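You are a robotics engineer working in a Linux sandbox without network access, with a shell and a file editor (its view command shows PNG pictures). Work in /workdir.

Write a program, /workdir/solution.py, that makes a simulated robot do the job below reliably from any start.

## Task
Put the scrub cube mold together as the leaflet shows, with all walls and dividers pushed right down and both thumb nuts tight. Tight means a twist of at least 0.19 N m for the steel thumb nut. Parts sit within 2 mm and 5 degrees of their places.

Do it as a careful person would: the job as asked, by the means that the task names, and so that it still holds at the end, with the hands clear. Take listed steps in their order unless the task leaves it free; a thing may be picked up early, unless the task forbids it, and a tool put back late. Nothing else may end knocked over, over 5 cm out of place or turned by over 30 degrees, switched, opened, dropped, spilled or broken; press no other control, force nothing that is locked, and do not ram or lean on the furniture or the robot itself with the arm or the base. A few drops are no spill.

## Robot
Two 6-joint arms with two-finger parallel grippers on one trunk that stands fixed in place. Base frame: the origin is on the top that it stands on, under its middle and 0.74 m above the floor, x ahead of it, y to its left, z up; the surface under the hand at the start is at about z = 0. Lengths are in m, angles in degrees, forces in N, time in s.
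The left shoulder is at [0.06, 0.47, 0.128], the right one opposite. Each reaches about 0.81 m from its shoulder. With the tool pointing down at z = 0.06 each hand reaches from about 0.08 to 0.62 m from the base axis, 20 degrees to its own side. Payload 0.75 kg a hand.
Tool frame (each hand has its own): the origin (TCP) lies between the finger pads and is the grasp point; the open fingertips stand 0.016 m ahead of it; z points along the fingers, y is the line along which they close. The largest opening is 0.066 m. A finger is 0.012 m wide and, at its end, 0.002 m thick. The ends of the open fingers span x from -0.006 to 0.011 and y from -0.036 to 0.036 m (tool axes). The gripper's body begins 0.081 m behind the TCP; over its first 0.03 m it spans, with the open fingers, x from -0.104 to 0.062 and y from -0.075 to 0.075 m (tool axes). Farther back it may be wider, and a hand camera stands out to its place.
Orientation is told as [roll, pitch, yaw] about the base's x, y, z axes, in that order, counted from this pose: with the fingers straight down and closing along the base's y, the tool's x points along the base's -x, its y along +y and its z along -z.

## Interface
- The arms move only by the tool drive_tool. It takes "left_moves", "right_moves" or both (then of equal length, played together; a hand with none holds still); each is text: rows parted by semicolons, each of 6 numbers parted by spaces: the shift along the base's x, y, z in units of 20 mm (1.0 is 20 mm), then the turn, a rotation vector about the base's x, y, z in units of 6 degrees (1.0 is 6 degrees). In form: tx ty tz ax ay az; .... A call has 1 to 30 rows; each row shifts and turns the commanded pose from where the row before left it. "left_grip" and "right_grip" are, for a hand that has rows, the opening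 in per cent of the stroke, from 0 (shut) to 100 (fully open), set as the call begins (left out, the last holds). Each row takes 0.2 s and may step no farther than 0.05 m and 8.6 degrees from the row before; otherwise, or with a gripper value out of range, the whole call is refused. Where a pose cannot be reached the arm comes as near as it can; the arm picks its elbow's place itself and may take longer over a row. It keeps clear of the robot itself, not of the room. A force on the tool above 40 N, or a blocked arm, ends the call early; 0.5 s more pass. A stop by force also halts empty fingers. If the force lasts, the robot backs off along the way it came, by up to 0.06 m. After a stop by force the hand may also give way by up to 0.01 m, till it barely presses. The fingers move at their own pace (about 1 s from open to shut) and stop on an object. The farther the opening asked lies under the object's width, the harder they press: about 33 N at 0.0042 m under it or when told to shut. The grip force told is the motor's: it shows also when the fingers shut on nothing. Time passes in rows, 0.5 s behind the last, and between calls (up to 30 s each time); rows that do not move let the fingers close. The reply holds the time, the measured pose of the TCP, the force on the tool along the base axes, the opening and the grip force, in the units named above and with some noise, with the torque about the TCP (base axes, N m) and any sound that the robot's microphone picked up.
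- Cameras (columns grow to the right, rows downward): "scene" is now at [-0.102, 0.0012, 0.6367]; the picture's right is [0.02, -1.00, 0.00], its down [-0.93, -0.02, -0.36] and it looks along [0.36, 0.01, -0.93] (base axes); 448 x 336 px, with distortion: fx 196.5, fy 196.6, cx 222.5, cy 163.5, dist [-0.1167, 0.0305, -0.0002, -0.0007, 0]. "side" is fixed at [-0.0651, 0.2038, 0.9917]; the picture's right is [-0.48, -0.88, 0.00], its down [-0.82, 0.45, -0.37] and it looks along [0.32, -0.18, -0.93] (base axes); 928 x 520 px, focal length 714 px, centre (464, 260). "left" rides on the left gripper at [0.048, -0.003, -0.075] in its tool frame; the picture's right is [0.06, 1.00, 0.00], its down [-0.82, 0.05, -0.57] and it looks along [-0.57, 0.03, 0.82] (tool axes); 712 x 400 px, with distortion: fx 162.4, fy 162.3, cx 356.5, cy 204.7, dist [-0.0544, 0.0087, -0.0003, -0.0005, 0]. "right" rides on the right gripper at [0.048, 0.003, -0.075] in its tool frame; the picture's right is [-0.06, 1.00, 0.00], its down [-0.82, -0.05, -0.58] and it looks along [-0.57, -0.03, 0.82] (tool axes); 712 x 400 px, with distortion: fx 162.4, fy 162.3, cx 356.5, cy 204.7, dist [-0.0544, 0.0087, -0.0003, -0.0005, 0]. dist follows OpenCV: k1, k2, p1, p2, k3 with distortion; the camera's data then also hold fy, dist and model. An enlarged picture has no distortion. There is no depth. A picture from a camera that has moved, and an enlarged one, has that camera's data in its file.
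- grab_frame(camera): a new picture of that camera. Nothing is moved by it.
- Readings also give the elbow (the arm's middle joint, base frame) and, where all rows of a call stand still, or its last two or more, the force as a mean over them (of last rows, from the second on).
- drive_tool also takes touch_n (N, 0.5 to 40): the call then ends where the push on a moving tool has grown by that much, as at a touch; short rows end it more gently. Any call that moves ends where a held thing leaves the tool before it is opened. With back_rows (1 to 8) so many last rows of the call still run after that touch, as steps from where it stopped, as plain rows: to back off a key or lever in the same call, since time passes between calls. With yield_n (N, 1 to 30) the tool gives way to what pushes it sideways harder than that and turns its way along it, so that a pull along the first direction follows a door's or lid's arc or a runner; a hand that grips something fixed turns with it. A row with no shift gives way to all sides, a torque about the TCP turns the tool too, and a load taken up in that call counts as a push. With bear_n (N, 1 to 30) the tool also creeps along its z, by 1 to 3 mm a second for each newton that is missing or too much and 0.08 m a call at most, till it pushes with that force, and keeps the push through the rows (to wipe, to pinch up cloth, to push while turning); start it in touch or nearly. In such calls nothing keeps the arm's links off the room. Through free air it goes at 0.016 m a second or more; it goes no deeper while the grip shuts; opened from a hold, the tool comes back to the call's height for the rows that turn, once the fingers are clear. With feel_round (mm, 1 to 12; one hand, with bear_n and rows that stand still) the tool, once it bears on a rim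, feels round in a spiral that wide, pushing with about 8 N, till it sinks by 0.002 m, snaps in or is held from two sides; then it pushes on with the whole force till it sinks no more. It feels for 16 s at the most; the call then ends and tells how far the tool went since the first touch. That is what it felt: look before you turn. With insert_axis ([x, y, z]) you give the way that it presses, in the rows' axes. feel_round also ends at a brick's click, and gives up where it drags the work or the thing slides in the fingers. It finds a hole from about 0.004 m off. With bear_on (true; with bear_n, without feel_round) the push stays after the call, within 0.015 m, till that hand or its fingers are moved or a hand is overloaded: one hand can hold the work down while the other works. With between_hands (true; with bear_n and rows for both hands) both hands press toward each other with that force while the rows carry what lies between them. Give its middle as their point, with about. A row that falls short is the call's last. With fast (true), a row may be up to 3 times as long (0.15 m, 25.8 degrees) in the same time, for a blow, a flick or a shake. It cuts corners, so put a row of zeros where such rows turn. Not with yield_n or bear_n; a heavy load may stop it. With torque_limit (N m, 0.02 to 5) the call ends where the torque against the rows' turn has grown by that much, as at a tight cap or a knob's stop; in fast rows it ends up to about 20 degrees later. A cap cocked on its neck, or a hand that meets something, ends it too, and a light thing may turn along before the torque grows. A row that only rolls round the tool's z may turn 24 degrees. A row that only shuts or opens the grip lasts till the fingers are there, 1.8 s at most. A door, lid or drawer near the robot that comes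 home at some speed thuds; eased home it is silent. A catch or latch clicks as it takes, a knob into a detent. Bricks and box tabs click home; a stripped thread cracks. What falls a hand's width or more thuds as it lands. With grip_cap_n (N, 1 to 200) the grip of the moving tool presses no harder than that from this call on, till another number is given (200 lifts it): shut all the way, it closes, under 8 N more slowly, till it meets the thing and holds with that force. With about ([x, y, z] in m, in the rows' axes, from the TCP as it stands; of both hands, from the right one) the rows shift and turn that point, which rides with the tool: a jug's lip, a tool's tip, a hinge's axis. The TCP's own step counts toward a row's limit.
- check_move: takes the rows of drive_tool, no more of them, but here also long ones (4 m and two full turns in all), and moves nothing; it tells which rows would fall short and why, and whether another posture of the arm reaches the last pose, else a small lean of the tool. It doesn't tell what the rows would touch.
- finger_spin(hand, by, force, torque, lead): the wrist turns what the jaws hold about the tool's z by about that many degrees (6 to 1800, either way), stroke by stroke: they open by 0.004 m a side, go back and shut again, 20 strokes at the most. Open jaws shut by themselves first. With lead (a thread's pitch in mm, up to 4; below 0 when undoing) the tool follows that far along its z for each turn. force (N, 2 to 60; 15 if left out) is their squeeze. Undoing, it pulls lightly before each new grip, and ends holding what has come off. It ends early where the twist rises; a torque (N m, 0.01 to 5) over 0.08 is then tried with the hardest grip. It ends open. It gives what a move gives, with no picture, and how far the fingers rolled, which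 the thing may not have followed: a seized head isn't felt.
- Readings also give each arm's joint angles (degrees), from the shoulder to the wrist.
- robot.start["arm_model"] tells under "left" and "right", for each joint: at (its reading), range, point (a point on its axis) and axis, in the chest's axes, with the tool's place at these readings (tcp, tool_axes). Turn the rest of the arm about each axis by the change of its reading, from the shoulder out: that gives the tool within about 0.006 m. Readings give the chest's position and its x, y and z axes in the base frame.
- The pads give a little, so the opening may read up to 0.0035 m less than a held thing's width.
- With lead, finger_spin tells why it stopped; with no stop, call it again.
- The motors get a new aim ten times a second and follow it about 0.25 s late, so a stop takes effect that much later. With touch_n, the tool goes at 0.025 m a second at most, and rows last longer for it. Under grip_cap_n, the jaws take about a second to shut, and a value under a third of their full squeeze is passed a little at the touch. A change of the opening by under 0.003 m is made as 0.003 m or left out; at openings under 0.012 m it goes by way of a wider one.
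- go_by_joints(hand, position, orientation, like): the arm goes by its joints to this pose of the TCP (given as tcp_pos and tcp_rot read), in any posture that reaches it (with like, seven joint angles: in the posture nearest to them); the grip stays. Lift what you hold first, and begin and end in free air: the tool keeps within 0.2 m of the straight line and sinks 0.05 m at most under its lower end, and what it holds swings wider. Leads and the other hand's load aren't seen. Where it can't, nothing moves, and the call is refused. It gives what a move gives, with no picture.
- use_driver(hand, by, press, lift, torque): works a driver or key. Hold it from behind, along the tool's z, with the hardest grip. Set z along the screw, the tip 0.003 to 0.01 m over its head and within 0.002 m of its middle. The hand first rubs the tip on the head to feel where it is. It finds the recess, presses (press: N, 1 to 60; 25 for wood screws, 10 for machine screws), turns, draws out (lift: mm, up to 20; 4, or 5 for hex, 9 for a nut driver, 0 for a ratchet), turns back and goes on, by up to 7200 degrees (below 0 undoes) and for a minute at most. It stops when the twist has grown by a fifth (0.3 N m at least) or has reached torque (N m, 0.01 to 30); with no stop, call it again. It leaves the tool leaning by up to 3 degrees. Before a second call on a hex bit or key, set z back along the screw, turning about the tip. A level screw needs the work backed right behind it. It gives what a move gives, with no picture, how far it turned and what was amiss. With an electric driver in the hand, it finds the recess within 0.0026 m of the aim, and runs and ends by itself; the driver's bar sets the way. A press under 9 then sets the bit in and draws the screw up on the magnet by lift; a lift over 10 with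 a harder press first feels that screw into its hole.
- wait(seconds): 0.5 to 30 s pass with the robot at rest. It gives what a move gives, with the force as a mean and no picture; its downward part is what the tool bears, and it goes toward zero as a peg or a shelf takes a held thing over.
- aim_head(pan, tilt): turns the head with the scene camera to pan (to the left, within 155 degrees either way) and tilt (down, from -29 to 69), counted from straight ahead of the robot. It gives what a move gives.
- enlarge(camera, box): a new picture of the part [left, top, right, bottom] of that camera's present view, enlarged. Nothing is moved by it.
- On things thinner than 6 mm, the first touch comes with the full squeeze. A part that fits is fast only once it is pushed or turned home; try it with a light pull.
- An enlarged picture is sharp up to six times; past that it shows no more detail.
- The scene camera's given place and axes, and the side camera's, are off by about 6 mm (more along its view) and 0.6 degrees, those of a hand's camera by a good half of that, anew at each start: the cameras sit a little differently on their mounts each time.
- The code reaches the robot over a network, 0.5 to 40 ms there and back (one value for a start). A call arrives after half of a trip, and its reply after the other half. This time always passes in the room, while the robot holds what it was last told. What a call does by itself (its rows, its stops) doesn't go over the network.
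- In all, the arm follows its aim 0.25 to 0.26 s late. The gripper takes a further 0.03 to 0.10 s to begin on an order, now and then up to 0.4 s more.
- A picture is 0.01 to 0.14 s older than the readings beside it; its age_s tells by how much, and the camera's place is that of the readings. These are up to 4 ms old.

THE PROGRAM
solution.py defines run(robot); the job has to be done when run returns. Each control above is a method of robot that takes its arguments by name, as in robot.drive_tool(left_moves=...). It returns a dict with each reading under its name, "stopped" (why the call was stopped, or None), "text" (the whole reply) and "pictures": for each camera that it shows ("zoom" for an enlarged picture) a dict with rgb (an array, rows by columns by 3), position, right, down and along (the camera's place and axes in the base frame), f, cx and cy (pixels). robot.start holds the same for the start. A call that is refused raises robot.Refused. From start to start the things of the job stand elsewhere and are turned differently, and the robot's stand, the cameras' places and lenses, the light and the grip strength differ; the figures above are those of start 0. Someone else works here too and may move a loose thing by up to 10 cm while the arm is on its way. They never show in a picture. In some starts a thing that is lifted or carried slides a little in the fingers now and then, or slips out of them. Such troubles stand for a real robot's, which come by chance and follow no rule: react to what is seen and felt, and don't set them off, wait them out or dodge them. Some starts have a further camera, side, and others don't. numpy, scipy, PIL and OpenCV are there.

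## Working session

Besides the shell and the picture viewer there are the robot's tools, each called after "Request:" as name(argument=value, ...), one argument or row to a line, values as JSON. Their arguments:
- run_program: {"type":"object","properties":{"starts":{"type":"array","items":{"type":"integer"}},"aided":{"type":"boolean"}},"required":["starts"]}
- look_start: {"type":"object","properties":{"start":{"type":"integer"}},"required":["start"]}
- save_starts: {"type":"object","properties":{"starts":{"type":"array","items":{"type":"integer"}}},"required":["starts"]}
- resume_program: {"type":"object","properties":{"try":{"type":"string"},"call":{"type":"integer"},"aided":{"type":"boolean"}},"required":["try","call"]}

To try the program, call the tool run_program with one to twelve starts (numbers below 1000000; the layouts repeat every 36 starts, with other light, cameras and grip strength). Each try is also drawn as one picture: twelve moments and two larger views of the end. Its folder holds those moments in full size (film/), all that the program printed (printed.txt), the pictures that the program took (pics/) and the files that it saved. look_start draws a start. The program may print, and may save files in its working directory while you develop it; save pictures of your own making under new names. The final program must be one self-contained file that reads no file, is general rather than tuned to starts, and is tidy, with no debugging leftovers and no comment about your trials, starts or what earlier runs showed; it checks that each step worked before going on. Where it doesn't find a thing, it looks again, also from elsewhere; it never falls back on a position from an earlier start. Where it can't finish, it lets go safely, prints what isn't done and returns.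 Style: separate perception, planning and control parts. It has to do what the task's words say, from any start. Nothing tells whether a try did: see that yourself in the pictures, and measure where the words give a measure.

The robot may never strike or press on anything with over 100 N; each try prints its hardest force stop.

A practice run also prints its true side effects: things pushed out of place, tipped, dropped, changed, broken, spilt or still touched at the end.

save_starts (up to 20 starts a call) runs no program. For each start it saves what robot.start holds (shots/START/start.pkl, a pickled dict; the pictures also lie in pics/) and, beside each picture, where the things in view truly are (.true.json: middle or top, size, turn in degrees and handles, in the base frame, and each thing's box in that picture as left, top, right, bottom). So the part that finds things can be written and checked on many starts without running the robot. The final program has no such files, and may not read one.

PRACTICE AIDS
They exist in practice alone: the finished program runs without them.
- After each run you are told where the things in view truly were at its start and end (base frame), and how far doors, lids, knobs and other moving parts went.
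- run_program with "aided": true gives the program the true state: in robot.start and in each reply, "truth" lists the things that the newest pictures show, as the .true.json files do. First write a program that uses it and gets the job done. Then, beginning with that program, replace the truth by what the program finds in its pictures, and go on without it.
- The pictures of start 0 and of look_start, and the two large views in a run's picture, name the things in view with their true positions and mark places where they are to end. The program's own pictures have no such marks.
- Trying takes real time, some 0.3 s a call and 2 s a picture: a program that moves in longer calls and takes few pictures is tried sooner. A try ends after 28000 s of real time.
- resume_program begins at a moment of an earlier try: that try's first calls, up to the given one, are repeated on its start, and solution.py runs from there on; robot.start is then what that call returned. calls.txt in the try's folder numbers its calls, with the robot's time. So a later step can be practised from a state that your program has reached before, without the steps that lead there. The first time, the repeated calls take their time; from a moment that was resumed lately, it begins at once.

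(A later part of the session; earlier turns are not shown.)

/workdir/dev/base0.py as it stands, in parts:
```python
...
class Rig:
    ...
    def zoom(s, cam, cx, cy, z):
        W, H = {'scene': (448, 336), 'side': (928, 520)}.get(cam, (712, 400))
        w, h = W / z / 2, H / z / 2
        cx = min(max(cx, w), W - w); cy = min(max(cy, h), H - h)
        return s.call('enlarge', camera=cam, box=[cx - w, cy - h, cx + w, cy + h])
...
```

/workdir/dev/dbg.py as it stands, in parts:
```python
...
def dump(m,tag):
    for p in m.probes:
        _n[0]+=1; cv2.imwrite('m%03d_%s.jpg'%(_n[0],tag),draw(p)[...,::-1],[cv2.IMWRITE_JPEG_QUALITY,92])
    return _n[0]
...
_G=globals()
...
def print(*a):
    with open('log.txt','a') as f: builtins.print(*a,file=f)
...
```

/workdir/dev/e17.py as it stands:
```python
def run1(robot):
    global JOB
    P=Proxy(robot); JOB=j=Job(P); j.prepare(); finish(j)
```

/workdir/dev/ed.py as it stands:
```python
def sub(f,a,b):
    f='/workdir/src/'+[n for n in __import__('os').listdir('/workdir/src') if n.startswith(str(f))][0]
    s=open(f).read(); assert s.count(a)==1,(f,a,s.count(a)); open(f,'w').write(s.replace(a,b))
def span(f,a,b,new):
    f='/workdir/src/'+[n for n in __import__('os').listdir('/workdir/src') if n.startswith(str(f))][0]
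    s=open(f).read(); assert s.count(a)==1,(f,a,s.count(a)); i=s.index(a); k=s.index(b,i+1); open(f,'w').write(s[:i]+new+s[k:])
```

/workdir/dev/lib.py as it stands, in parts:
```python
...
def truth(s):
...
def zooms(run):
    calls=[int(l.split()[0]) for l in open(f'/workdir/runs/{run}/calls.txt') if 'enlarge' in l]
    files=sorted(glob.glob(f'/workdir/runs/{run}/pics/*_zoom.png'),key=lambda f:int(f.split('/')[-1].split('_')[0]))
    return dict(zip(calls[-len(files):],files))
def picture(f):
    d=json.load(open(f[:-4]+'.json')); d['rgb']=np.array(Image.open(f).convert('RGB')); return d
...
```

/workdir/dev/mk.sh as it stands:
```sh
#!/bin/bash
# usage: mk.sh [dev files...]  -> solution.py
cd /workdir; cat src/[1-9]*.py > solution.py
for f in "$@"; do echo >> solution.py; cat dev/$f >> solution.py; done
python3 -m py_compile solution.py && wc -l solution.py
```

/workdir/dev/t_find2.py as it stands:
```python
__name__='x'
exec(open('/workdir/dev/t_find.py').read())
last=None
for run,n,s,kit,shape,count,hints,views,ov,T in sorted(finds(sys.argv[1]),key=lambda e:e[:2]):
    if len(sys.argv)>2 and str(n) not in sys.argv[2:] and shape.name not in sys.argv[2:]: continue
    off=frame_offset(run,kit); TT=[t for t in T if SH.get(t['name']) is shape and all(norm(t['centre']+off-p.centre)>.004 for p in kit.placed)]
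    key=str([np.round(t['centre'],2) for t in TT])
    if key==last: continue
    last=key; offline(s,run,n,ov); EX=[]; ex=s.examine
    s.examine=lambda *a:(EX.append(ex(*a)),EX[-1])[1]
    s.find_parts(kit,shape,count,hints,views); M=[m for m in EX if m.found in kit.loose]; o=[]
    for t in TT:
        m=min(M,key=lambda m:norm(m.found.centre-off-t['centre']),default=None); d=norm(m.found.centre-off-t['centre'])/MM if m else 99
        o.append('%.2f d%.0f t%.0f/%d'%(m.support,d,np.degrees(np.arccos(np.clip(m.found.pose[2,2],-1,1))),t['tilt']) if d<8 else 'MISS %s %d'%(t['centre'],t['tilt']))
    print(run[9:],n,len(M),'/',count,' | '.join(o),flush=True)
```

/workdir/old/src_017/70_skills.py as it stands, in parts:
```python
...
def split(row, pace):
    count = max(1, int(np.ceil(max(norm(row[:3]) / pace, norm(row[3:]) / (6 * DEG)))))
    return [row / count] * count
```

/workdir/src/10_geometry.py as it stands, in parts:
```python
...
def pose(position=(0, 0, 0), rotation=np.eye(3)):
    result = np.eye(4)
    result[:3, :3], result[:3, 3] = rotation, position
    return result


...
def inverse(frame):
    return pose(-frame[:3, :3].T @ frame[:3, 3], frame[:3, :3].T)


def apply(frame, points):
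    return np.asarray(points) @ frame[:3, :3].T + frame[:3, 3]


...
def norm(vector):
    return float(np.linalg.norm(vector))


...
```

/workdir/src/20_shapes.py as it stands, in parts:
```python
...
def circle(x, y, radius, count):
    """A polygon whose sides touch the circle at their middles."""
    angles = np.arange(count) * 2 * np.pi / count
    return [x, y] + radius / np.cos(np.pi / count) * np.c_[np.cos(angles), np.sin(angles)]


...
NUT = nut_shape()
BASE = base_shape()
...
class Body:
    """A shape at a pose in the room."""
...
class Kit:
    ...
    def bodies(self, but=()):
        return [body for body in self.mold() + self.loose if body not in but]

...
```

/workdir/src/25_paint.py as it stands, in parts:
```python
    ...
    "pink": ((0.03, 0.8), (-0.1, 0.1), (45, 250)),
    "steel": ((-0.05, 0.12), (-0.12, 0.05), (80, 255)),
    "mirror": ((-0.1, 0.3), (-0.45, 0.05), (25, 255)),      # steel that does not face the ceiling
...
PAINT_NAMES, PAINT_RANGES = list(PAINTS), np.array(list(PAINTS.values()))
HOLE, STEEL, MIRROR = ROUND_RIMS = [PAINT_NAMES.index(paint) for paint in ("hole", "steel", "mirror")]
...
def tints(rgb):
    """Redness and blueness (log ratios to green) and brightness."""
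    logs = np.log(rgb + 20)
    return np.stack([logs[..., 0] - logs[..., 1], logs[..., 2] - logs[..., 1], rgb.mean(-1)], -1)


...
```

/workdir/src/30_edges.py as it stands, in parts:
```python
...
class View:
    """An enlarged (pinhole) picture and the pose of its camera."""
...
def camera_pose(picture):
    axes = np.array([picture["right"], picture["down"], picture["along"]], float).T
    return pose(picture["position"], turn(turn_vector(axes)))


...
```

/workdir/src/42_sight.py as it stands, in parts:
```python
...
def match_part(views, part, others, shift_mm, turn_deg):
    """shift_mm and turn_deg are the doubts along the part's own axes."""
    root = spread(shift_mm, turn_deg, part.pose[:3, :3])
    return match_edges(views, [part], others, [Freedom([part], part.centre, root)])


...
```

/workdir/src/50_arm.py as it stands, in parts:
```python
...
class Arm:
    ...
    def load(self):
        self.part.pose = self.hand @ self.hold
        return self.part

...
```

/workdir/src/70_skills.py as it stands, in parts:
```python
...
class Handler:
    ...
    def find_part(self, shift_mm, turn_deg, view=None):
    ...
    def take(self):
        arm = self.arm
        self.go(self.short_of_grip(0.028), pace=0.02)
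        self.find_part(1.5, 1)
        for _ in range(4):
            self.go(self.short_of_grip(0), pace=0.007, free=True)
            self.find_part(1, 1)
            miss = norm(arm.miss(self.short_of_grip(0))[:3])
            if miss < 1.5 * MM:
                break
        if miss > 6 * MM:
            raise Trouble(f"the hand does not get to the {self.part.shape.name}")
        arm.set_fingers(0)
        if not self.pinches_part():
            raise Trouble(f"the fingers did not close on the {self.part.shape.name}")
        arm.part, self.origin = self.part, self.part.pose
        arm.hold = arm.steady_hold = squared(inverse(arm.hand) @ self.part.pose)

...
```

View /tmp/a.png

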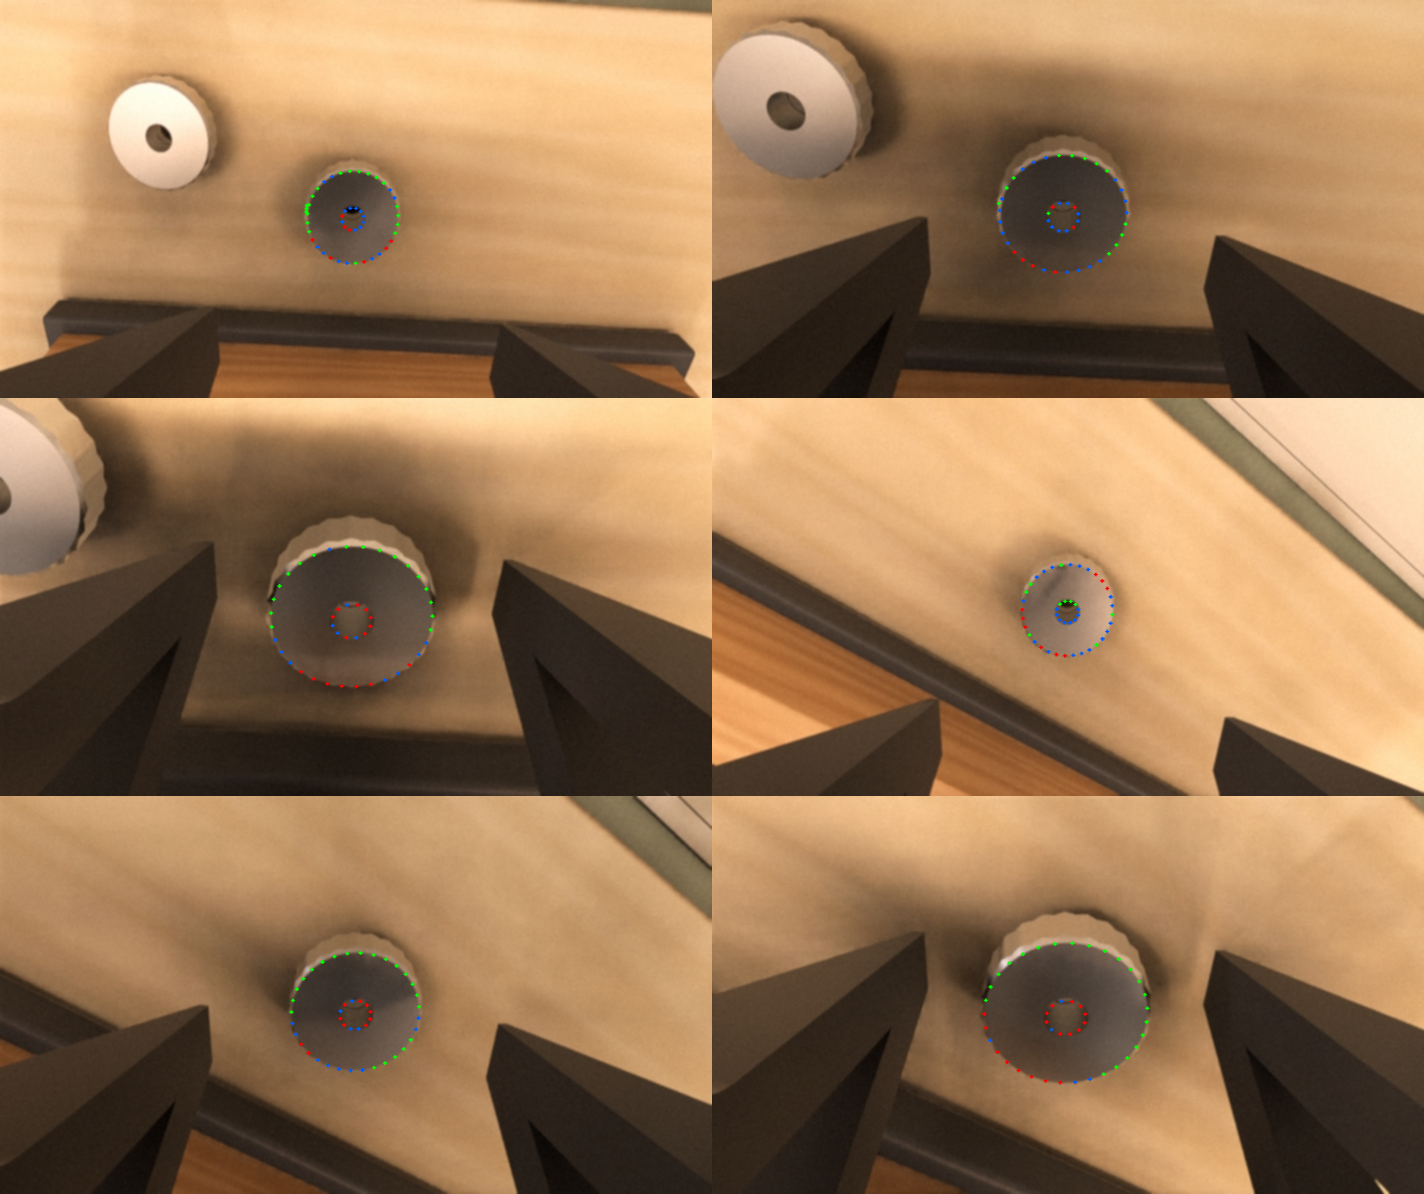

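```bash
cd /workdir; ls shots | wc -l; cat > dev/t_cast.py <<'E'
exec(open('/workdir/dev/lib.py').read())
R={}
def board_tint(p,s):
    b=[t for t in truth(s) if t.shape is BASE][0]
    pts=apply(b.pose,np.c_[circle(0,0,.118,48),np.zeros(48)]); lin=apply(b.pose,np.c_[circle(0,0,.03,12),np.full(12,.0195)])
    out=[]
    for P in (pts,lin):
        loc=apply(inverse(camera_pose(p)),P); fl=loc[:,:2]/loc[:,2:]; k1,k2=p.get('dist',(0,0))[:2]; r=(fl**2).sum(1,keepdims=True)
        uv=(fl*(1+k1*r+k2*r*r)*p['f']+[p['cx'],p['cy']]).astype(int); im=cv2.GaussianBlur(np.asarray(p['rgb'],np.float32),(0,0),1)
        ok=(uv>=0).all(1)&(uv<im.shape[1::-1]).all(1); c=im[uv[ok,1],uv[ok,0]]; c=c[c.mean(1)>120]
        out.append(tints(np.median(c,0)) if len(c)>4 else np.full(3,np.nan))
    return np.r_[out[0],out[1]]
seen=set()
for d in sorted(glob.glob('/workdir/shots/*')):
    s=int(d.split('/')[-1]); st=pickle.load(open(d+'/start.pkl','rb'))
    for c in ('scene','left','right'): R[s,c]=board_tint(st['pictures'][c],s)
for c in ('scene','left','right'):
    A=np.array([v for k,v in R.items() if k[1]==c]); print(c); print(np.nanpercentile(A,[0,5,25,50,75,95,100],axis=0).T)
print(sorted([(round(v[0],2),k) for k,v in R.items() if v[0]==v[0]])[-12:]); print(sorted([(round(v[0],2),k) for k,v in R.items() if v[0]==v[0]])[:12])
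pickle.dump(R,open('/tmp/cast.pkl','wb'))
E
python3 dev/t_cast.py | sed 's/np.float[0-9]*//g'; df -h /workdir | tail -1
```

```text
36
scene
[[  0.04   0.04   0.09   0.1    0.11   0.13   0.15]
 [ -0.27  -0.22  -0.2   -0.19  -0.16  -0.13  -0.12]
 [177.18 179.31 186.68 193.98 204.03 211.36 213.69]
 [ -0.02  -0.01   0.     0.01   0.03   0.05   0.07]
 [ -0.09  -0.06  -0.05  -0.03  -0.02  -0.    -0.  ]
 [218.84 225.63 235.65 241.13 250.37 254.28 254.64]]
left
[[ -0.02   0.     0.05   0.08   0.1    0.12   0.13]
 [ -0.22  -0.22  -0.19  -0.18  -0.16  -0.13  -0.12]
 [170.05 173.36 191.54 199.96 210.08 233.44 239.09]
 [ -0.05  -0.02   0.     0.01   0.03   0.05   0.05]
 [ -0.08  -0.07  -0.06  -0.04  -0.02   0.     0.01]
 [201.83 209.46 226.04 237.64 249.37 254.58 254.79]]
right
[[ -0.01   0.02   0.07   0.09   0.11   0.14   0.17]
 [ -0.25  -0.24  -0.21  -0.19  -0.17  -0.15  -0.03]
 [145.29 171.14 183.91 198.69 213.76 232.5  234.71]
 [ -0.    -0.     0.     0.02   0.03   0.08   0.09]
 [ -0.1   -0.08  -0.06  -0.04  -0.02  -0.     0.  ]
 [175.74 209.14 222.65 238.27 251.14 254.3  254.53]]
[((0.12), (19, 'right')), ((0.12), (24, 'scene')), ((0.12), (30, 'scene')), ((0.12), (33, 'scene')), ((0.13), (3, 'left')), ((0.13), (17, 'right')), ((0.13), (20, 'right')), ((0.14), (9, 'scene')), ((0.14), (14, 'right')), ((0.15), (23, 'scene')), ((0.15), (24, 'right')), ((0.17), (22, 'right'))]
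[((-0.02), (32, 'left')), ((-0.01), (28, 'left')), ((-0.01), (29, 'right')), ((0.01), (9, 'right')), ((0.01), (11, 'left')), ((0.02), (8, 'left')), ((0.02), (13, 'right')), ((0.02), (9, 'left')), ((0.03), (35, 'left')), ((0.04), (1, 'scene')), ((0.04), (11, 'scene')), ((0.04), (31, 'scene'))]
/dev/vda        252G   18G   64G  23% /
```

Request:
save_starts(
  starts=[111,200,201,202,203,204,205,206,207,208,209,210,211,212,213,214,215,216,217,218],
)

```text
shots/111: start.pkl, pics/000_scene.true.json, pics/000_right.true.json, pics/000_left.true.json, pics/000_side.true.json
shots/200: start.pkl, pics/000_scene.true.json, pics/000_right.true.json, pics/000_left.true.json, pics/000_side.true.json
shots/201: start.pkl, pics/000_scene.true.json, pics/000_right.true.json, pics/000_left.true.json, pics/000_side.true.json
shots/202: start.pkl, pics/000_scene.true.json, pics/000_right.true.json, pics/000_left.true.json, pics/000_side.true.json
shots/203: start.pkl, pics/000_scene.true.json, pics/000_right.true.json, pics/000_left.true.json, pics/000_side.true.json
shots/204: start.pkl, pics/000_scene.true.json, pics/000_right.true.json, pics/000_left.true.json, pics/000_side.true.json
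shots/205: start.pkl, pics/000_scene.true.json, pics/000_right.true.json, pics/000_left.true.json, pics/000_side.true.json
shots/206: start.pkl, pics/000_scene.true.json, pics/000_right.true.json, pics/000_left.true.json, pics/000_side.true.json
shots/207: start.pkl, pics/000_scene.true.json, pics/000_right.true.json, pics/000_left.true.json, pics/000_side.true.json
shots/208: start.pkl, pics/000_scene.true.json, pics/000_right.true.json, pics/000_left.true.json, pics/000_side.true.json
shots/209: start.pkl, pics/000_scene.true.json, pics/000_right.true.json, pics/000_left.true.json, pics/000_side.true.json
shots/210: start.pkl, pics/000_scene.true.json, pics/000_right.true.json, pics/000_left.true.json, pics/000_side.true.json
shots/211: start.pkl, pics/000_scene.true.json, pics/000_right.true.json, pics/000_left.true.json, pics/000_side.true.json
shots/212: start.pkl, pics/000_scene.true.json, pics/000_right.true.json, pics/000_left.true.json, pics/000_side.true.json
shots/213: start.pkl, pics/000_scene.true.json, pics/000_right.true.json, pics/000_left.true.json, pics/000_side.true.json
shots/214: start.pkl, pics/000_scene.true.json, pics/000_right.true.json, pics/000_left.true.json, pics/000_side.true.json
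shots/215: start.pkl, pics/000_scene.true.json, pics/000_right.true.json, pics/000_left.true.json, pics/000_side.true.json
shots/216: start.pkl, pics/000_scene.true.json, pics/000_right.true.json, pics/000_left.true.json, pics/000_side.true.json
shots/217: start.pkl, pics/000_scene.true.json, pics/000_right.true.json, pics/000_left.true.json, pics/000_side.true.json
shots/218: start.pkl, pics/000_scene.true.json, pics/000_right.true.json, pics/000_left.true.json, pics/000_side.true.json
```

```bash
cd /workdir; python3 dev/t_cast.py | sed 's/np.float[0-9]*//g' | tail -2; cat > dev/t_cast2.py <<'E'
exec(open('/workdir/dev/lib.py').read())
# board colour as the mode of the bright yellowish pixels in the hand's enlarged pictures
def mode(im):
    c=cv2.resize(im.astype(np.float32),None,fx=.125,fy=.125,interpolation=cv2.INTER_AREA).reshape(-1,3); t=tints(c)
    ok=(t[:,2]>120)&(c.max(1)<250)&(t[:,1]<-.1)&(t[:,1]>-.45)&(t[:,0]>0.0)&(t[:,0]<.32)
    if ok.sum()<200: return np.full(3,np.nan)
    H,a,b=np.histogram2d(t[ok,0],t[ok,1],[np.arange(0,.33,.01),np.arange(-.45,-.09,.01)]); H=cv2.GaussianBlur(H,(0,0),1); i,j=np.unravel_index(H.argmax(),H.shape)
    return np.r_[a[i]+.005,b[j]+.005,np.median(t[ok,2])]
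for run in sorted(glob.glob('/workdir/runs/043*')):
    run=run.split('/')[-1]; z=zooms(run); o=[]
    for c in sorted(z):
        if 28<c<300:
            p=picture(z[c])
            if p['rgb'].shape[1]>500 and p['position'][1]>-0.1 and (c<50 or c>69): o.append(mode(p['rgb']))
    o=np.array(o); print(run,np.nanpercentile(o,[10,50,90],axis=0).T.ravel())
E
python3 dev/t_cast2.py
```

```text
[((0.12), (33, 'scene')), ((0.12), (211, 'scene')), ((0.13), (3, 'left')), ((0.13), (17, 'right')), ((0.13), (20, 'right')), ((0.13), (111, 'scene')), ((0.13), (209, 'right')), ((0.14), (9, 'scene')), ((0.14), (14, 'right')), ((0.15), (23, 'scene')), ((0.15), (24, 'right')), ((0.17), (22, 'right'))]
[((-0.06), (215, 'left')), ((-0.03), (218, 'left')), ((-0.02), (32, 'left')), ((-0.01), (28, 'left')), ((-0.01), (29, 'right')), ((0.0), (200, 'left')), ((-0.0), (201, 'left')), ((0.0), (207, 'left')), ((0.01), (9, 'right')), ((0.01), (11, 'left')), ((0.01), (202, 'left')), ((0.02), (8, 'left'))]
043_start111 [  0.06   0.07   0.21  -0.29  -0.24  -0.2  153.09 165.88 177.13]
043_start112 [  0.01   0.1    0.15  -0.26  -0.22  -0.12 161.59 176.25 186.32]
043_start115 [  0.01   0.01   0.09  -0.19  -0.18  -0.14 150.38 168.12 184.1 ]
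043_start116 [  0.06   0.08   0.12  -0.23  -0.18  -0.1  160.11 177.86 193.99]
043_start117 [  0.03   0.04   0.07  -0.21  -0.17  -0.1  171.33 187.9  202.67]
043_start118 [  0.06   0.07   0.1   -0.19  -0.15  -0.1  156.52 171.67 190.86]
043_start119 [  0.07   0.08   0.1   -0.17  -0.14  -0.1  160.42 173.55 188.78]
043_start126 [  0.03   0.06   0.09  -0.22  -0.17  -0.1  148.91 161.84 177.16]
043_start131 [  0.01   0.07   0.14  -0.23  -0.21  -0.12 149.74 174.59 202.57]
043_start141 [  0.01   0.01   0.06  -0.18  -0.16  -0.1  168.84 181.48 202.82]
043_start142 [  0.05   0.09   0.13  -0.23  -0.15  -0.1  174.61 183.58 192.46]
043_start143 [  0.01   0.03   0.14  -0.23  -0.19  -0.14 161.07 170.03 189.29]
```

```bash
cd /workdir; ls -d runs/*/pics | wc -l; cat > dev/mk_nutset.py <<'E'
exec(open('/workdir/dev/lib.py').read())
D=[]; seen=set()
PAINT_RANGES[STEEL]=((-.05,.2),(-.2,.05),(40,255))
for run in sorted(glob.glob('/workdir/runs/0[234]*'))[::-1]:
    run=run.split('/')[-1]; s=int(run.split('start')[1])
    if s in seen or not glob.glob(f'/workdir/runs/{run}/pics/*zoom.png'): continue
    try: z=zooms(run); calls={int(l.split()[0]):l.split()[3] for l in open(f'/workdir/runs/{run}/calls.txt')}
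    except Exception: continue
    nuts=[t.centre for t in truth(s) if t.shape is NUT]; n=0
    for c in calls:
        if calls[c]=='go_by_joints' and all(c+k in z for k in (2,4,6)) and n<(6 if s==111 else 2):
            for k in (2,4,6):
                pic=picture(z[c+k]); v=View(pic); ray=v.pose[:3,:3]@np.r_[(v.size/2-v.centre)/v.f,1]
                at=lambda h:v.pose[:3,3]+ray*(h-v.pose[2,3])/ray[2]
                if k==2 and (min(norm(at(.017)-p) for p in nuts)>.04 or v.f<400): break
                best=max((match_part([v],Body(NUT,pose(at(h))),[],4,[3,3,0]) for h in (.008,.017,.026)),key=lambda m:m.score)
                D.append((run,c+k,k,z[c+k],best.found.pose)); n+=k==2
    if n: seen.add(s)
pickle.dump(D,open('/workdir/dev/nutset.pkl','wb')); print(len(D),len(seen))
E
time python3 dev/mk_nutset.py
cat > dev/t_nutset.py <<'E'
exec(open('/workdir/dev/lib.py').read())
D=pickle.load(open('/workdir/dev/nutset.pkl','rb'))
RS=[((-.05,.12),(-.12,.05),(80,255)),((-.05,.12),(-.12,.05),(40,255)),((-.05,.16),(-.15,.05),(40,255)),((-.05,.2),(-.2,.05),(40,255)),((-.1,.3),(-.3,.1),(30,255))]
S=[]
for run,c,k,f,P in D:
    v=View(picture(f)); row=[]
    for r in RS:
        PAINT_RANGES[STEEL]=r; row.append(match_part([v],Body(NUT,P),[],1,[1,1,0]).support)
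    S.append(row)
S=np.array(S); print(np.percentile(S,[0,1,3,10,25,50],axis=0).T)
for i in np.argsort(S.min(1))[:22]: print(D[i][:3],S[i])
E
time python3 dev/t_nutset.py
```

```text
109
285 46
[[0.07 0.36 0.65 0.79 0.83 0.87]
 [0.08 0.37 0.65 0.79 0.83 0.87]
 [0.1  0.41 0.74 0.8  0.83 0.87]
 [0.14 0.46 0.77 0.8  0.83 0.87]
 [0.17 0.48 0.77 0.8  0.83 0.87]]
('039_start46', 414, 6) [0.07 0.08 0.1  0.14 0.17]
('035_start60', 441, 6) [0.35 0.35 0.35 0.35 0.39]
('037_start57', 546, 2) [0.35 0.35 0.39 0.44 0.48]
('037_start57', 548, 4) [0.37 0.37 0.41 0.47 0.5 ]
('037_start57', 550, 6) [0.37 0.4  0.46 0.48 0.48]
('035_start60', 439, 4) [0.59 0.59 0.59 0.59 0.59]
('043_start111', 497, 6) [0.63 0.64 0.77 0.79 0.75]
('043_start111', 538, 6) [0.63 0.63 0.72 0.78 0.81]
('043_start111', 579, 6) [0.64 0.64 0.71 0.77 0.77]
('043_start111', 282, 6) [0.66 0.66 0.8  0.88 0.88]
('043_start111', 456, 6) [0.66 0.66 0.74 0.79 0.79]
('022_start3', 287, 6) [0.73 0.74 0.77 0.8  0.8 ]
('031_start42', 252, 6) [0.74 0.74 0.74 0.74 0.74]
('043_start111', 452, 2) [0.76 0.76 0.87 0.92 0.9 ]
('043_start111', 454, 4) [0.76 0.77 0.82 0.83 0.83]
('043_start131', 307, 6) [0.77 0.78 0.81 0.81 0.8 ]
('035_start55', 285, 6) [0.77 0.77 0.78 0.77 0.77]
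('043_start111', 338, 6) [0.77 0.77 0.78 0.79 0.78]
('043_start116', 371, 6) [0.77 0.77 0.77 0.77 0.77]
('031_start10', 249, 6) [0.78 0.78 0.78 0.77 0.77]
('031_start42', 250, 4) [0.79 0.77 0.79 0.79 0.79]
('043_start111', 575, 2) [0.78 0.78 0.92 0.94 0.92]
real	0m33.976s
user	0m31.007s
sys	0m0.645s

real	0m26.136s
user	0m25.804s
sys	0m0.348s
```

```bash
cd /workdir; cat > dev/t_cast3.py <<'E'
exec(open('/workdir/dev/lib.py').read())
R=[]
for d in sorted(glob.glob('/workdir/shots/*')):
    s=int(d.split('/')[-1]); st=pickle.load(open(d+'/start.pkl','rb')); row=[s]
    for c in ('left','right'):
        im=np.asarray(st['pictures'][c]['rgb'],np.float32); f=im[330:390,150:560]; m=np.median(f.reshape(-1,3),0)
        noise=(f-cv2.GaussianBlur(f,(0,0),2)).std(); g=im.mean(2); sharp=np.percentile(np.abs(cv2.Laplacian(cv2.GaussianBlur(g,(0,0),.7),cv2.CV_32F)),99.5)/np.percentile(np.abs(cv2.Laplacian(cv2.GaussianBlur(g,(0,0),2),cv2.CV_32F)),99.5)
        row+=[np.log(m[0]/m[1]),np.log(m[2]/m[1]),m.mean(),noise,sharp]
    im=np.asarray(st['pictures']['scene']['rgb'],np.float32); row+=[im.mean()]
    R.append(row)
R=np.array(R); names='Lred Lblue Lbright Lnoise Lsharp Rred Rblue Rbright Rnoise Rsharp Sbright'.split()
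for i,n in enumerate(names,1):
    o=np.argsort(R[:,i]); print(n,' '.join('%d:%.2f'%(R[k,0],R[k,i]) for k in o[:5]),'| med %.2f |'%np.median(R[:,i]),' '.join('%d:%.2f'%(R[k,0],R[k,i]) for k in o[-5:]))
E
python3 dev/t_cast3.py
sed -i 's/s.find_parts(kit,shape,count,hints,views)/s.find_parts(kit,shape,count,hints,views if isinstance(views,dict) else {v:Body(NUT,pose((0,0,-1))) for v in views})/' dev/t_find.py dev/t_find2.py
(python3 dev/t_find2.py 039 "thumb nut" > /tmp/f_old.txt 2>&1 &) ; sleep 3
python3 - <<'E'
exec(open('/workdir/dev/ed.py').read())
sub(25,'"steel": ((-0.05, 0.12), (-0.12, 0.05), (80, 255)),','"steel": ((-0.08, 0.19), (-0.18, 0.08), (40, 255)),')
E
time python3 dev/t_find2.py 039 "thumb nut" > /tmp/f_new.txt 2>&1; sleep 5; paste -d'\n' /tmp/f_old.txt /tmp/f_new.txt | cut -c1-150
```

```text
Lred 215:-0.09 28:-0.04 11:-0.04 203:-0.03 202:-0.02 | med 0.05 | 1:0.09 12:0.10 23:0.10 17:0.13 111:0.13
Lblue 111:-0.16 33:-0.13 20:-0.12 23:-0.11 12:-0.11 | med -0.07 | 215:-0.01 208:-0.01 207:0.00 203:0.00 11:0.02
Lbright 20:34.67 29:34.67 6:34.67 24:36.00 23:37.00 | med 198.83 | 217:231.67 216:239.00 32:241.67 200:249.67 207:254.00
Lnoise 18:5.65 3:6.03 27:6.52 7:7.14 8:7.48 | med 14.32 | 4:25.44 22:25.89 1:26.78 217:26.99 214:28.51
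Lsharp 24:2.97 27:3.02 33:3.06 8:3.14 18:3.31 | med 4.50 | 35:5.61 21:5.79 206:5.88 32:5.96 1:6.09
Rred 204:0.01 207:0.02 216:0.03 201:0.03 215:0.04 | med 0.07 | 22:0.14 17:0.15 217:0.15 24:0.17 25:0.17
Rblue 25:-0.24 24:-0.17 218:-0.16 217:-0.15 22:-0.15 | med -0.10 | 207:-0.05 211:-0.05 201:-0.04 31:-0.03 12:-0.03
Rbright 27:33.33 218:33.33 0:36.00 29:37.33 25:37.67 | med 183.42 | 215:211.00 3:213.00 1:215.33 9:221.67 13:222.33
Rnoise 31:6.16 211:6.97 218:7.12 3:7.36 18:8.49 | med 13.20 | 9:19.97 11:20.45 215:20.76 14:20.92 33:21.62
Rsharp 218:2.81 214:2.92 18:2.96 5:3.10 209:3.11 | med 4.21 | 0:5.34 9:5.37 203:5.51 24:5.57 11:5.74
Sbright 204:131.91 216:138.40 218:141.31 30:142.00 208:145.12 | med 157.42 | 213:167.69 6:168.67 214:168.77 32:170.91 4:182.70
38 729 1 / 1 0.98 d1 t0/0
38 729 1 / 1 0.98 d1 t0/0
46 424 2 / 2 0.95 d2 t0/0 | 0.98 d2 t0/0
46 424 2 / 2 0.96 d2 t0/0 | 0.98 d2 t0/0
46 487 2 / 2 0.97 d2 t0/0 | 0.99 d2 t0/0
46 487 2 / 2 0.97 d2 t0/0 | 0.99 d2 t0/0
46 648 1 / 1 0.95 d2 t1/0
46 648 1 / 1 0.95 d2 t0/0
61 443 2 / 2 0.95 d2 t0/0 | 0.98 d2 t0/0
61 443 2 / 2 0.95 d2 t0/0 | 0.98 d2 t0/0
61 645 1 / 1 0.95 d3 t0/0
61 645 1 / 1 0.95 d3 t0/0
64 518 2 / 2 0.99 d1 t0/0 | 0.98 d1 t0/0
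64 518 2 / 2 0.99 d1 t0/0 | 0.98 d1 t0/0
64 699 1 / 1 MISS [0.237, 0.145, 0.106] 0
64 699 1 / 1 MISS [0.237, 0.145, 0.106] 0
64 868 1 / 1 0.90 d1 t179/180
64 868 1 / 1 0.90 d1 t179/180
65 427 2 / 2 0.98 d1 t0/0 | 0.98 d0 t0/0
65 427 2 / 2 0.98 d1 t0/0 | 0.99 d0 t0/0
65 577 1 / 1 0.98 d0 t0/0
65 577 1 / 1 0.98 d0 t0/0
68 633 2 / 2 0.98 d1 t0/0 | 0.96 d1 t0/0
68 633 2 / 2 0.98 d1 t0/0 | 0.96 d1 t0/0
68 856 1 / 1 0.98 d1 t0/0
68 856 1 / 1 0.98 d1 t0/0
real	3m32.584s
user	3m28.358s
sys	0m2.355s
```

Request:
save_starts(
  starts=[219,220,221,222,223,224,225,226,227,228,229,230,231,232,233,234,235,236,237,238],
)

```text
shots/219: start.pkl, pics/000_scene.true.json, pics/000_right.true.json, pics/000_left.true.json, pics/000_side.true.json
shots/220: start.pkl, pics/000_scene.true.json, pics/000_right.true.json, pics/000_left.true.json, pics/000_side.true.json
shots/221: start.pkl, pics/000_scene.true.json, pics/000_right.true.json, pics/000_left.true.json, pics/000_side.true.json
shots/222: start.pkl, pics/000_scene.true.json, pics/000_right.true.json, pics/000_left.true.json, pics/000_side.true.json
shots/223: start.pkl, pics/000_scene.true.json, pics/000_right.true.json, pics/000_left.true.json, pics/000_side.true.json
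shots/224: start.pkl, pics/000_scene.true.json, pics/000_right.true.json, pics/000_left.true.json, pics/000_side.true.json
shots/225: start.pkl, pics/000_scene.true.json, pics/000_right.true.json, pics/000_left.true.json, pics/000_side.true.json
shots/226: start.pkl, pics/000_scene.true.json, pics/000_right.true.json, pics/000_left.true.json, pics/000_side.true.json
shots/227: start.pkl, pics/000_scene.true.json, pics/000_right.true.json, pics/000_left.true.json, pics/000_side.true.json
shots/228: start.pkl, pics/000_scene.true.json, pics/000_right.true.json, pics/000_left.true.json, pics/000_side.true.json
shots/229: start.pkl, pics/000_scene.true.json, pics/000_right.true.json, pics/000_left.true.json, pics/000_side.true.json
shots/230: start.pkl, pics/000_scene.true.json, pics/000_right.true.json, pics/000_left.true.json, pics/000_side.true.json
shots/231: start.pkl, pics/000_scene.true.json, pics/000_right.true.json, pics/000_left.true.json, pics/000_side.true.json
shots/232: start.pkl, pics/000_scene.true.json, pics/000_right.true.json, pics/000_left.true.json, pics/000_side.true.json
shots/233: start.pkl, pics/000_scene.true.json, pics/000_right.true.json, pics/000_left.true.json, pics/000_side.true.json
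shots/234: start.pkl, pics/000_scene.true.json, pics/000_right.true.json, pics/000_left.true.json, pics/000_side.true.json
shots/235: start.pkl, pics/000_scene.true.json, pics/000_right.true.json, pics/000_left.true.json, pics/000_side.true.json
shots/236: start.pkl, pics/000_scene.true.json, pics/000_right.true.json, pics/000_left.true.json, pics/000_side.true.json
shots/237: start.pkl, pics/000_scene.true.json, pics/000_right.true.json, pics/000_left.true.json, pics/000_side.true.json
shots/238: start.pkl, pics/000_scene.true.json, pics/000_right.true.json, pics/000_left.true.json, pics/000_side.true.json
```

Request:
save_starts(
  starts=[239,240,241,242,243,244,245,246,247,248,249,250,251,252,253,254,255,256,257,258],
)

```text
shots/239: start.pkl, pics/000_scene.true.json, pics/000_right.true.json, pics/000_left.true.json, pics/000_side.true.json
shots/240: start.pkl, pics/000_scene.true.json, pics/000_right.true.json, pics/000_left.true.json, pics/000_side.true.json
shots/241: start.pkl, pics/000_scene.true.json, pics/000_right.true.json, pics/000_left.true.json, pics/000_side.true.json
shots/242: start.pkl, pics/000_scene.true.json, pics/000_right.true.json, pics/000_left.true.json, pics/000_side.true.json
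shots/243: start.pkl, pics/000_scene.true.json, pics/000_right.true.json, pics/000_left.true.json, pics/000_side.true.json
shots/244: start.pkl, pics/000_scene.true.json, pics/000_right.true.json, pics/000_left.true.json, pics/000_side.true.json
shots/245: start.pkl, pics/000_scene.true.json, pics/000_right.true.json, pics/000_left.true.json, pics/000_side.true.json
shots/246: start.pkl, pics/000_scene.true.json, pics/000_right.true.json, pics/000_left.true.json, pics/000_side.true.json
shots/247: start.pkl, pics/000_scene.true.json, pics/000_right.true.json, pics/000_left.true.json, pics/000_side.true.json
shots/248: start.pkl, pics/000_scene.true.json, pics/000_right.true.json, pics/000_left.true.json, pics/000_side.true.json
shots/249: start.pkl, pics/000_scene.true.json, pics/000_right.true.json, pics/000_left.true.json, pics/000_side.true.json
shots/250: start.pkl, pics/000_scene.true.json, pics/000_right.true.json, pics/000_left.true.json, pics/000_side.true.json
shots/251: start.pkl, pics/000_scene.true.json, pics/000_right.true.json, pics/000_left.true.json, pics/000_side.true.json
shots/252: start.pkl, pics/000_scene.true.json, pics/000_right.true.json, pics/000_left.true.json, pics/000_side.true.json
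shots/253: start.pkl, pics/000_scene.true.json, pics/000_right.true.json, pics/000_left.true.json, pics/000_side.true.json
shots/254: start.pkl, pics/000_scene.true.json, pics/000_right.true.json, pics/000_left.true.json, pics/000_side.true.json
shots/255: start.pkl, pics/000_scene.true.json, pics/000_right.true.json, pics/000_left.true.json, pics/000_side.true.json
shots/256: start.pkl, pics/000_scene.true.json, pics/000_right.true.json, pics/000_left.true.json, pics/000_side.true.json
shots/257: start.pkl, pics/000_scene.true.json, pics/000_right.true.json, pics/000_left.true.json, pics/000_side.true.json
shots/258: start.pkl, pics/000_scene.true.json, pics/000_right.true.json, pics/000_left.true.json, pics/000_side.true.json
```

Request:
save_starts(
  starts=[259,260,261,262,263,264,265,266,267,268,269,270,271,272,273,274,275,276,277,278],
)

```text
shots/259: start.pkl, pics/000_scene.true.json, pics/000_right.true.json, pics/000_left.true.json, pics/000_side.true.json
shots/260: start.pkl, pics/000_scene.true.json, pics/000_right.true.json, pics/000_left.true.json, pics/000_side.true.json
shots/261: start.pkl, pics/000_scene.true.json, pics/000_right.true.json, pics/000_left.true.json, pics/000_side.true.json
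shots/262: start.pkl, pics/000_scene.true.json, pics/000_right.true.json, pics/000_left.true.json, pics/000_side.true.json
shots/263: start.pkl, pics/000_scene.true.json, pics/000_right.true.json, pics/000_left.true.json, pics/000_side.true.json
shots/264: start.pkl, pics/000_scene.true.json, pics/000_right.true.json, pics/000_left.true.json, pics/000_side.true.json
shots/265: start.pkl, pics/000_scene.true.json, pics/000_right.true.json, pics/000_left.true.json, pics/000_side.true.json
shots/266: start.pkl, pics/000_scene.true.json, pics/000_right.true.json, pics/000_left.true.json, pics/000_side.true.json
shots/267: start.pkl, pics/000_scene.true.json, pics/000_right.true.json, pics/000_left.true.json, pics/000_side.true.json
shots/268: start.pkl, pics/000_scene.true.json, pics/000_right.true.json, pics/000_left.true.json, pics/000_side.true.json
shots/269: start.pkl, pics/000_scene.true.json, pics/000_right.true.json, pics/000_left.true.json, pics/000_side.true.json
shots/270: start.pkl, pics/000_scene.true.json, pics/000_right.true.json, pics/000_left.true.json, pics/000_side.true.json
shots/271: start.pkl, pics/000_scene.true.json, pics/000_right.true.json, pics/000_left.true.json, pics/000_side.true.json
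shots/272: start.pkl, pics/000_scene.true.json, pics/000_right.true.json, pics/000_left.true.json, pics/000_side.true.json
shots/273: start.pkl, pics/000_scene.true.json, pics/000_right.true.json, pics/000_left.true.json, pics/000_side.true.json
shots/274: start.pkl, pics/000_scene.true.json, pics/000_right.true.json, pics/000_left.true.json, pics/000_side.true.json
shots/275: start.pkl, pics/000_scene.true.json, pics/000_right.true.json, pics/000_left.true.json, pics/000_side.true.json
shots/276: start.pkl, pics/000_scene.true.json, pics/000_right.true.json, pics/000_left.true.json, pics/000_side.true.json
shots/277: start.pkl, pics/000_scene.true.json, pics/000_right.true.json, pics/000_left.true.json, pics/000_side.true.json
shots/278: start.pkl, pics/000_scene.true.json, pics/000_right.true.json, pics/000_left.true.json, pics/000_side.true.json
```

```bash
cd /workdir; cat > dev/t_cast3.py <<'E'
exec(open('/workdir/dev/lib.py').read())
R=[]; S={}
for d in sorted(glob.glob('/workdir/shots/*')):
    p=pickle.load(open(d+'/start.pkl','rb'))['pictures']; S[int(d.split('/')[-1])]={c:np.asarray(p[c]['rgb'],np.uint8) for c in ('left','right','scene')}
M={c:cv2.erode((np.max([S[s][c].max(2) for s in S],0)<125).astype(np.uint8),np.ones((7,7)))>0 for c in ('left','right')}; print([m.sum() for m in M.values()])
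for s in S:
    row=[s]
    for c in ('left','right'):
        im=S[s][c].astype(np.float32); m=im[M[c]].mean(0)
        noise=np.median(np.abs(im-cv2.GaussianBlur(im,(0,0),2))[M[c]]); g=im.mean(2); sharp=np.percentile(np.abs(cv2.Laplacian(cv2.GaussianBlur(g,(0,0),.7),cv2.CV_32F)),99.5)/np.percentile(np.abs(cv2.Laplacian(cv2.GaussianBlur(g,(0,0),2),cv2.CV_32F)),99.5)
        row+=[np.log(m[0]/m[1]),np.log(m[2]/m[1]),im.mean(),noise,sharp]
    im=S[s]['scene'].astype(np.float32); m=im[im.mean(2)<np.percentile(im.mean(2),8)].mean(0); row+=[im.mean(),np.log(m[0]/m[1]),np.log(m[2]/m[1])]
    R.append(row)
R=np.array(R); names='Lred Lblue Lbright Lnoise Lsharp Rred Rblue Rbright Rnoise Rsharp Sbright Sred Sblue'.split()
for i,n in enumerate(names,1):
    o=np.argsort(R[:,i]); print(n,' '.join('%d:%.2f'%(R[k,0],R[k,i]) for k in o[:4]),'| med %.2f |'%np.median(R[:,i]),' '.join('%d:%.2f'%(R[k,0],R[k,i]) for k in o[-4:]))
E
python3 dev/t_cast3.py
```

```text
[np.int64(21966), np.int64(26623)]
Lred 215:-0.13 277:-0.09 11:-0.05 202:-0.04 | med 0.07 | 237:0.14 272:0.14 248:0.16 111:0.19
Lblue 111:-0.19 237:-0.19 272:-0.17 25:-0.16 | med -0.09 | 203:-0.00 11:0.01 275:0.01 234:0.06
Lbright 215:98.33 226:104.34 25:109.15 211:111.35 | med 132.11 | 216:161.29 201:162.72 243:177.14 207:192.69
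Lnoise 215:0.49 219:0.49 212:0.52 267:0.52 | med 1.05 | 23:1.95 225:2.05 26:2.10 202:2.12
Lsharp 269:2.93 24:2.97 27:3.02 254:3.03 | med 4.37 | 278:5.88 32:5.96 277:6.08 1:6.09
Rred 270:-0.02 228:-0.01 204:-0.00 216:-0.00 | med 0.08 | 24:0.15 254:0.18 22:0.20 17:0.23
Rblue 17:-0.22 200:-0.22 254:-0.21 25:-0.20 | med -0.11 | 12:-0.02 31:-0.01 255:-0.01 256:0.01
Rbright 272:93.51 25:99.50 201:105.11 259:107.77 | med 132.08 | 213:157.07 13:163.51 3:167.87 236:167.98
Rnoise 206:0.48 205:0.54 4:0.54 271:0.57 | med 1.10 | 11:1.93 244:1.94 29:2.03 12:2.06
Rsharp 218:2.81 245:2.90 214:2.92 18:2.96 | med 4.34 | 11:5.74 227:5.79 262:5.89 221:5.91
Sbright 204:131.91 216:138.40 268:139.91 243:140.06 | med 157.09 | 258:179.77 263:182.51 4:182.70 219:190.12
Sred 254:-0.08 207:-0.02 31:0.01 271:0.01 | med 0.08 | 217:0.18 9:0.18 237:0.19 276:0.19
Sblue 9:-0.22 265:-0.20 237:-0.20 252:-0.19 | med -0.11 | 275:-0.03 207:-0.02 31:-0.01 261:0.02
```

```bash
cd /workdir; python3 - <<'E'
exec(open('dev/ed.py').read())
sub(70,'''            self.find_part(1, 1)
''','''            with contextlib.suppress(Trouble):      # the hand may hide or shade the part by now
                self.find_part(1, 1)
''')
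s=open('dev/dbg.py').read()
s+='''_fc=first_confirmed
def first_confirmed(ms,good=.8):
    L=[]; r=_fc((L.append(m) or m for m in ms),good); fr=sys._getframe(1); names=[]
    while fr and len(names)<3:
        if fr.f_code.co_name not in('g','_fp2','_fp4'): names.append(fr.f_code.co_name)
        fr=fr.f_back
    m=max(L,key=lambda m:m.support); _sup('<'.join(names),m.bodies[0].shape.name,m.support); return r
def _sup(where,name,v):
    with open('sup.txt','a') as f: builtins.print(JOB.survey.robot.n if JOB else 0,where,name.replace(' ','_'),'%.3f'%v,file=f)
_mh=measure_hold
def measure_hold(arm,*a):
    r=_mh(arm,*a); _sup('hold',arm.part.shape.name,_last['hold'][1]); return r
for _k in ('measure_fingers','measure_hand'):
    def _g(*a,_f=_G[_k],_k=_k):
        r=_f(*a); _sup(_k,'-',_M[-1][0].support); return r
    _G[_k]=_g
'''
open('dev/dbg.py','w').write(s)
open('dev/sup.py','w').write('''import sys,glob,collections,numpy as np
D=collections.defaultdict(list)
for a in sys.argv[1:]:
  for f in glob.glob('/workdir/runs/%s*/sup.txt'%a):
    s=f.split('start')[1].split('/')[0]
    for l in open(f):
        c,w,n,v=l.split(); D[w,n].append((float(v),s+':'+c))
    name=None
    for l in open(f.replace('sup.txt','log.txt')):
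        if l.startswith('SURVEY'): name='_'.join(l.split()[1:3]); c=l.split()[4]
        if 'FOUND' in l: D['survey',name].append((float(l.split()[2]),s+':'+c))
for k in sorted(D):
    v=sorted(D[k]); print(k[0].replace('measure_','')[:34],k[1],len(v),'p5 %.2f'%v[len(v)//20][0],' '.join('%.2f@%s'%e for e in v[:4]))
''')
E
dev/mk.sh dbg.py e17.py
```

```text
2256 solution.py
```

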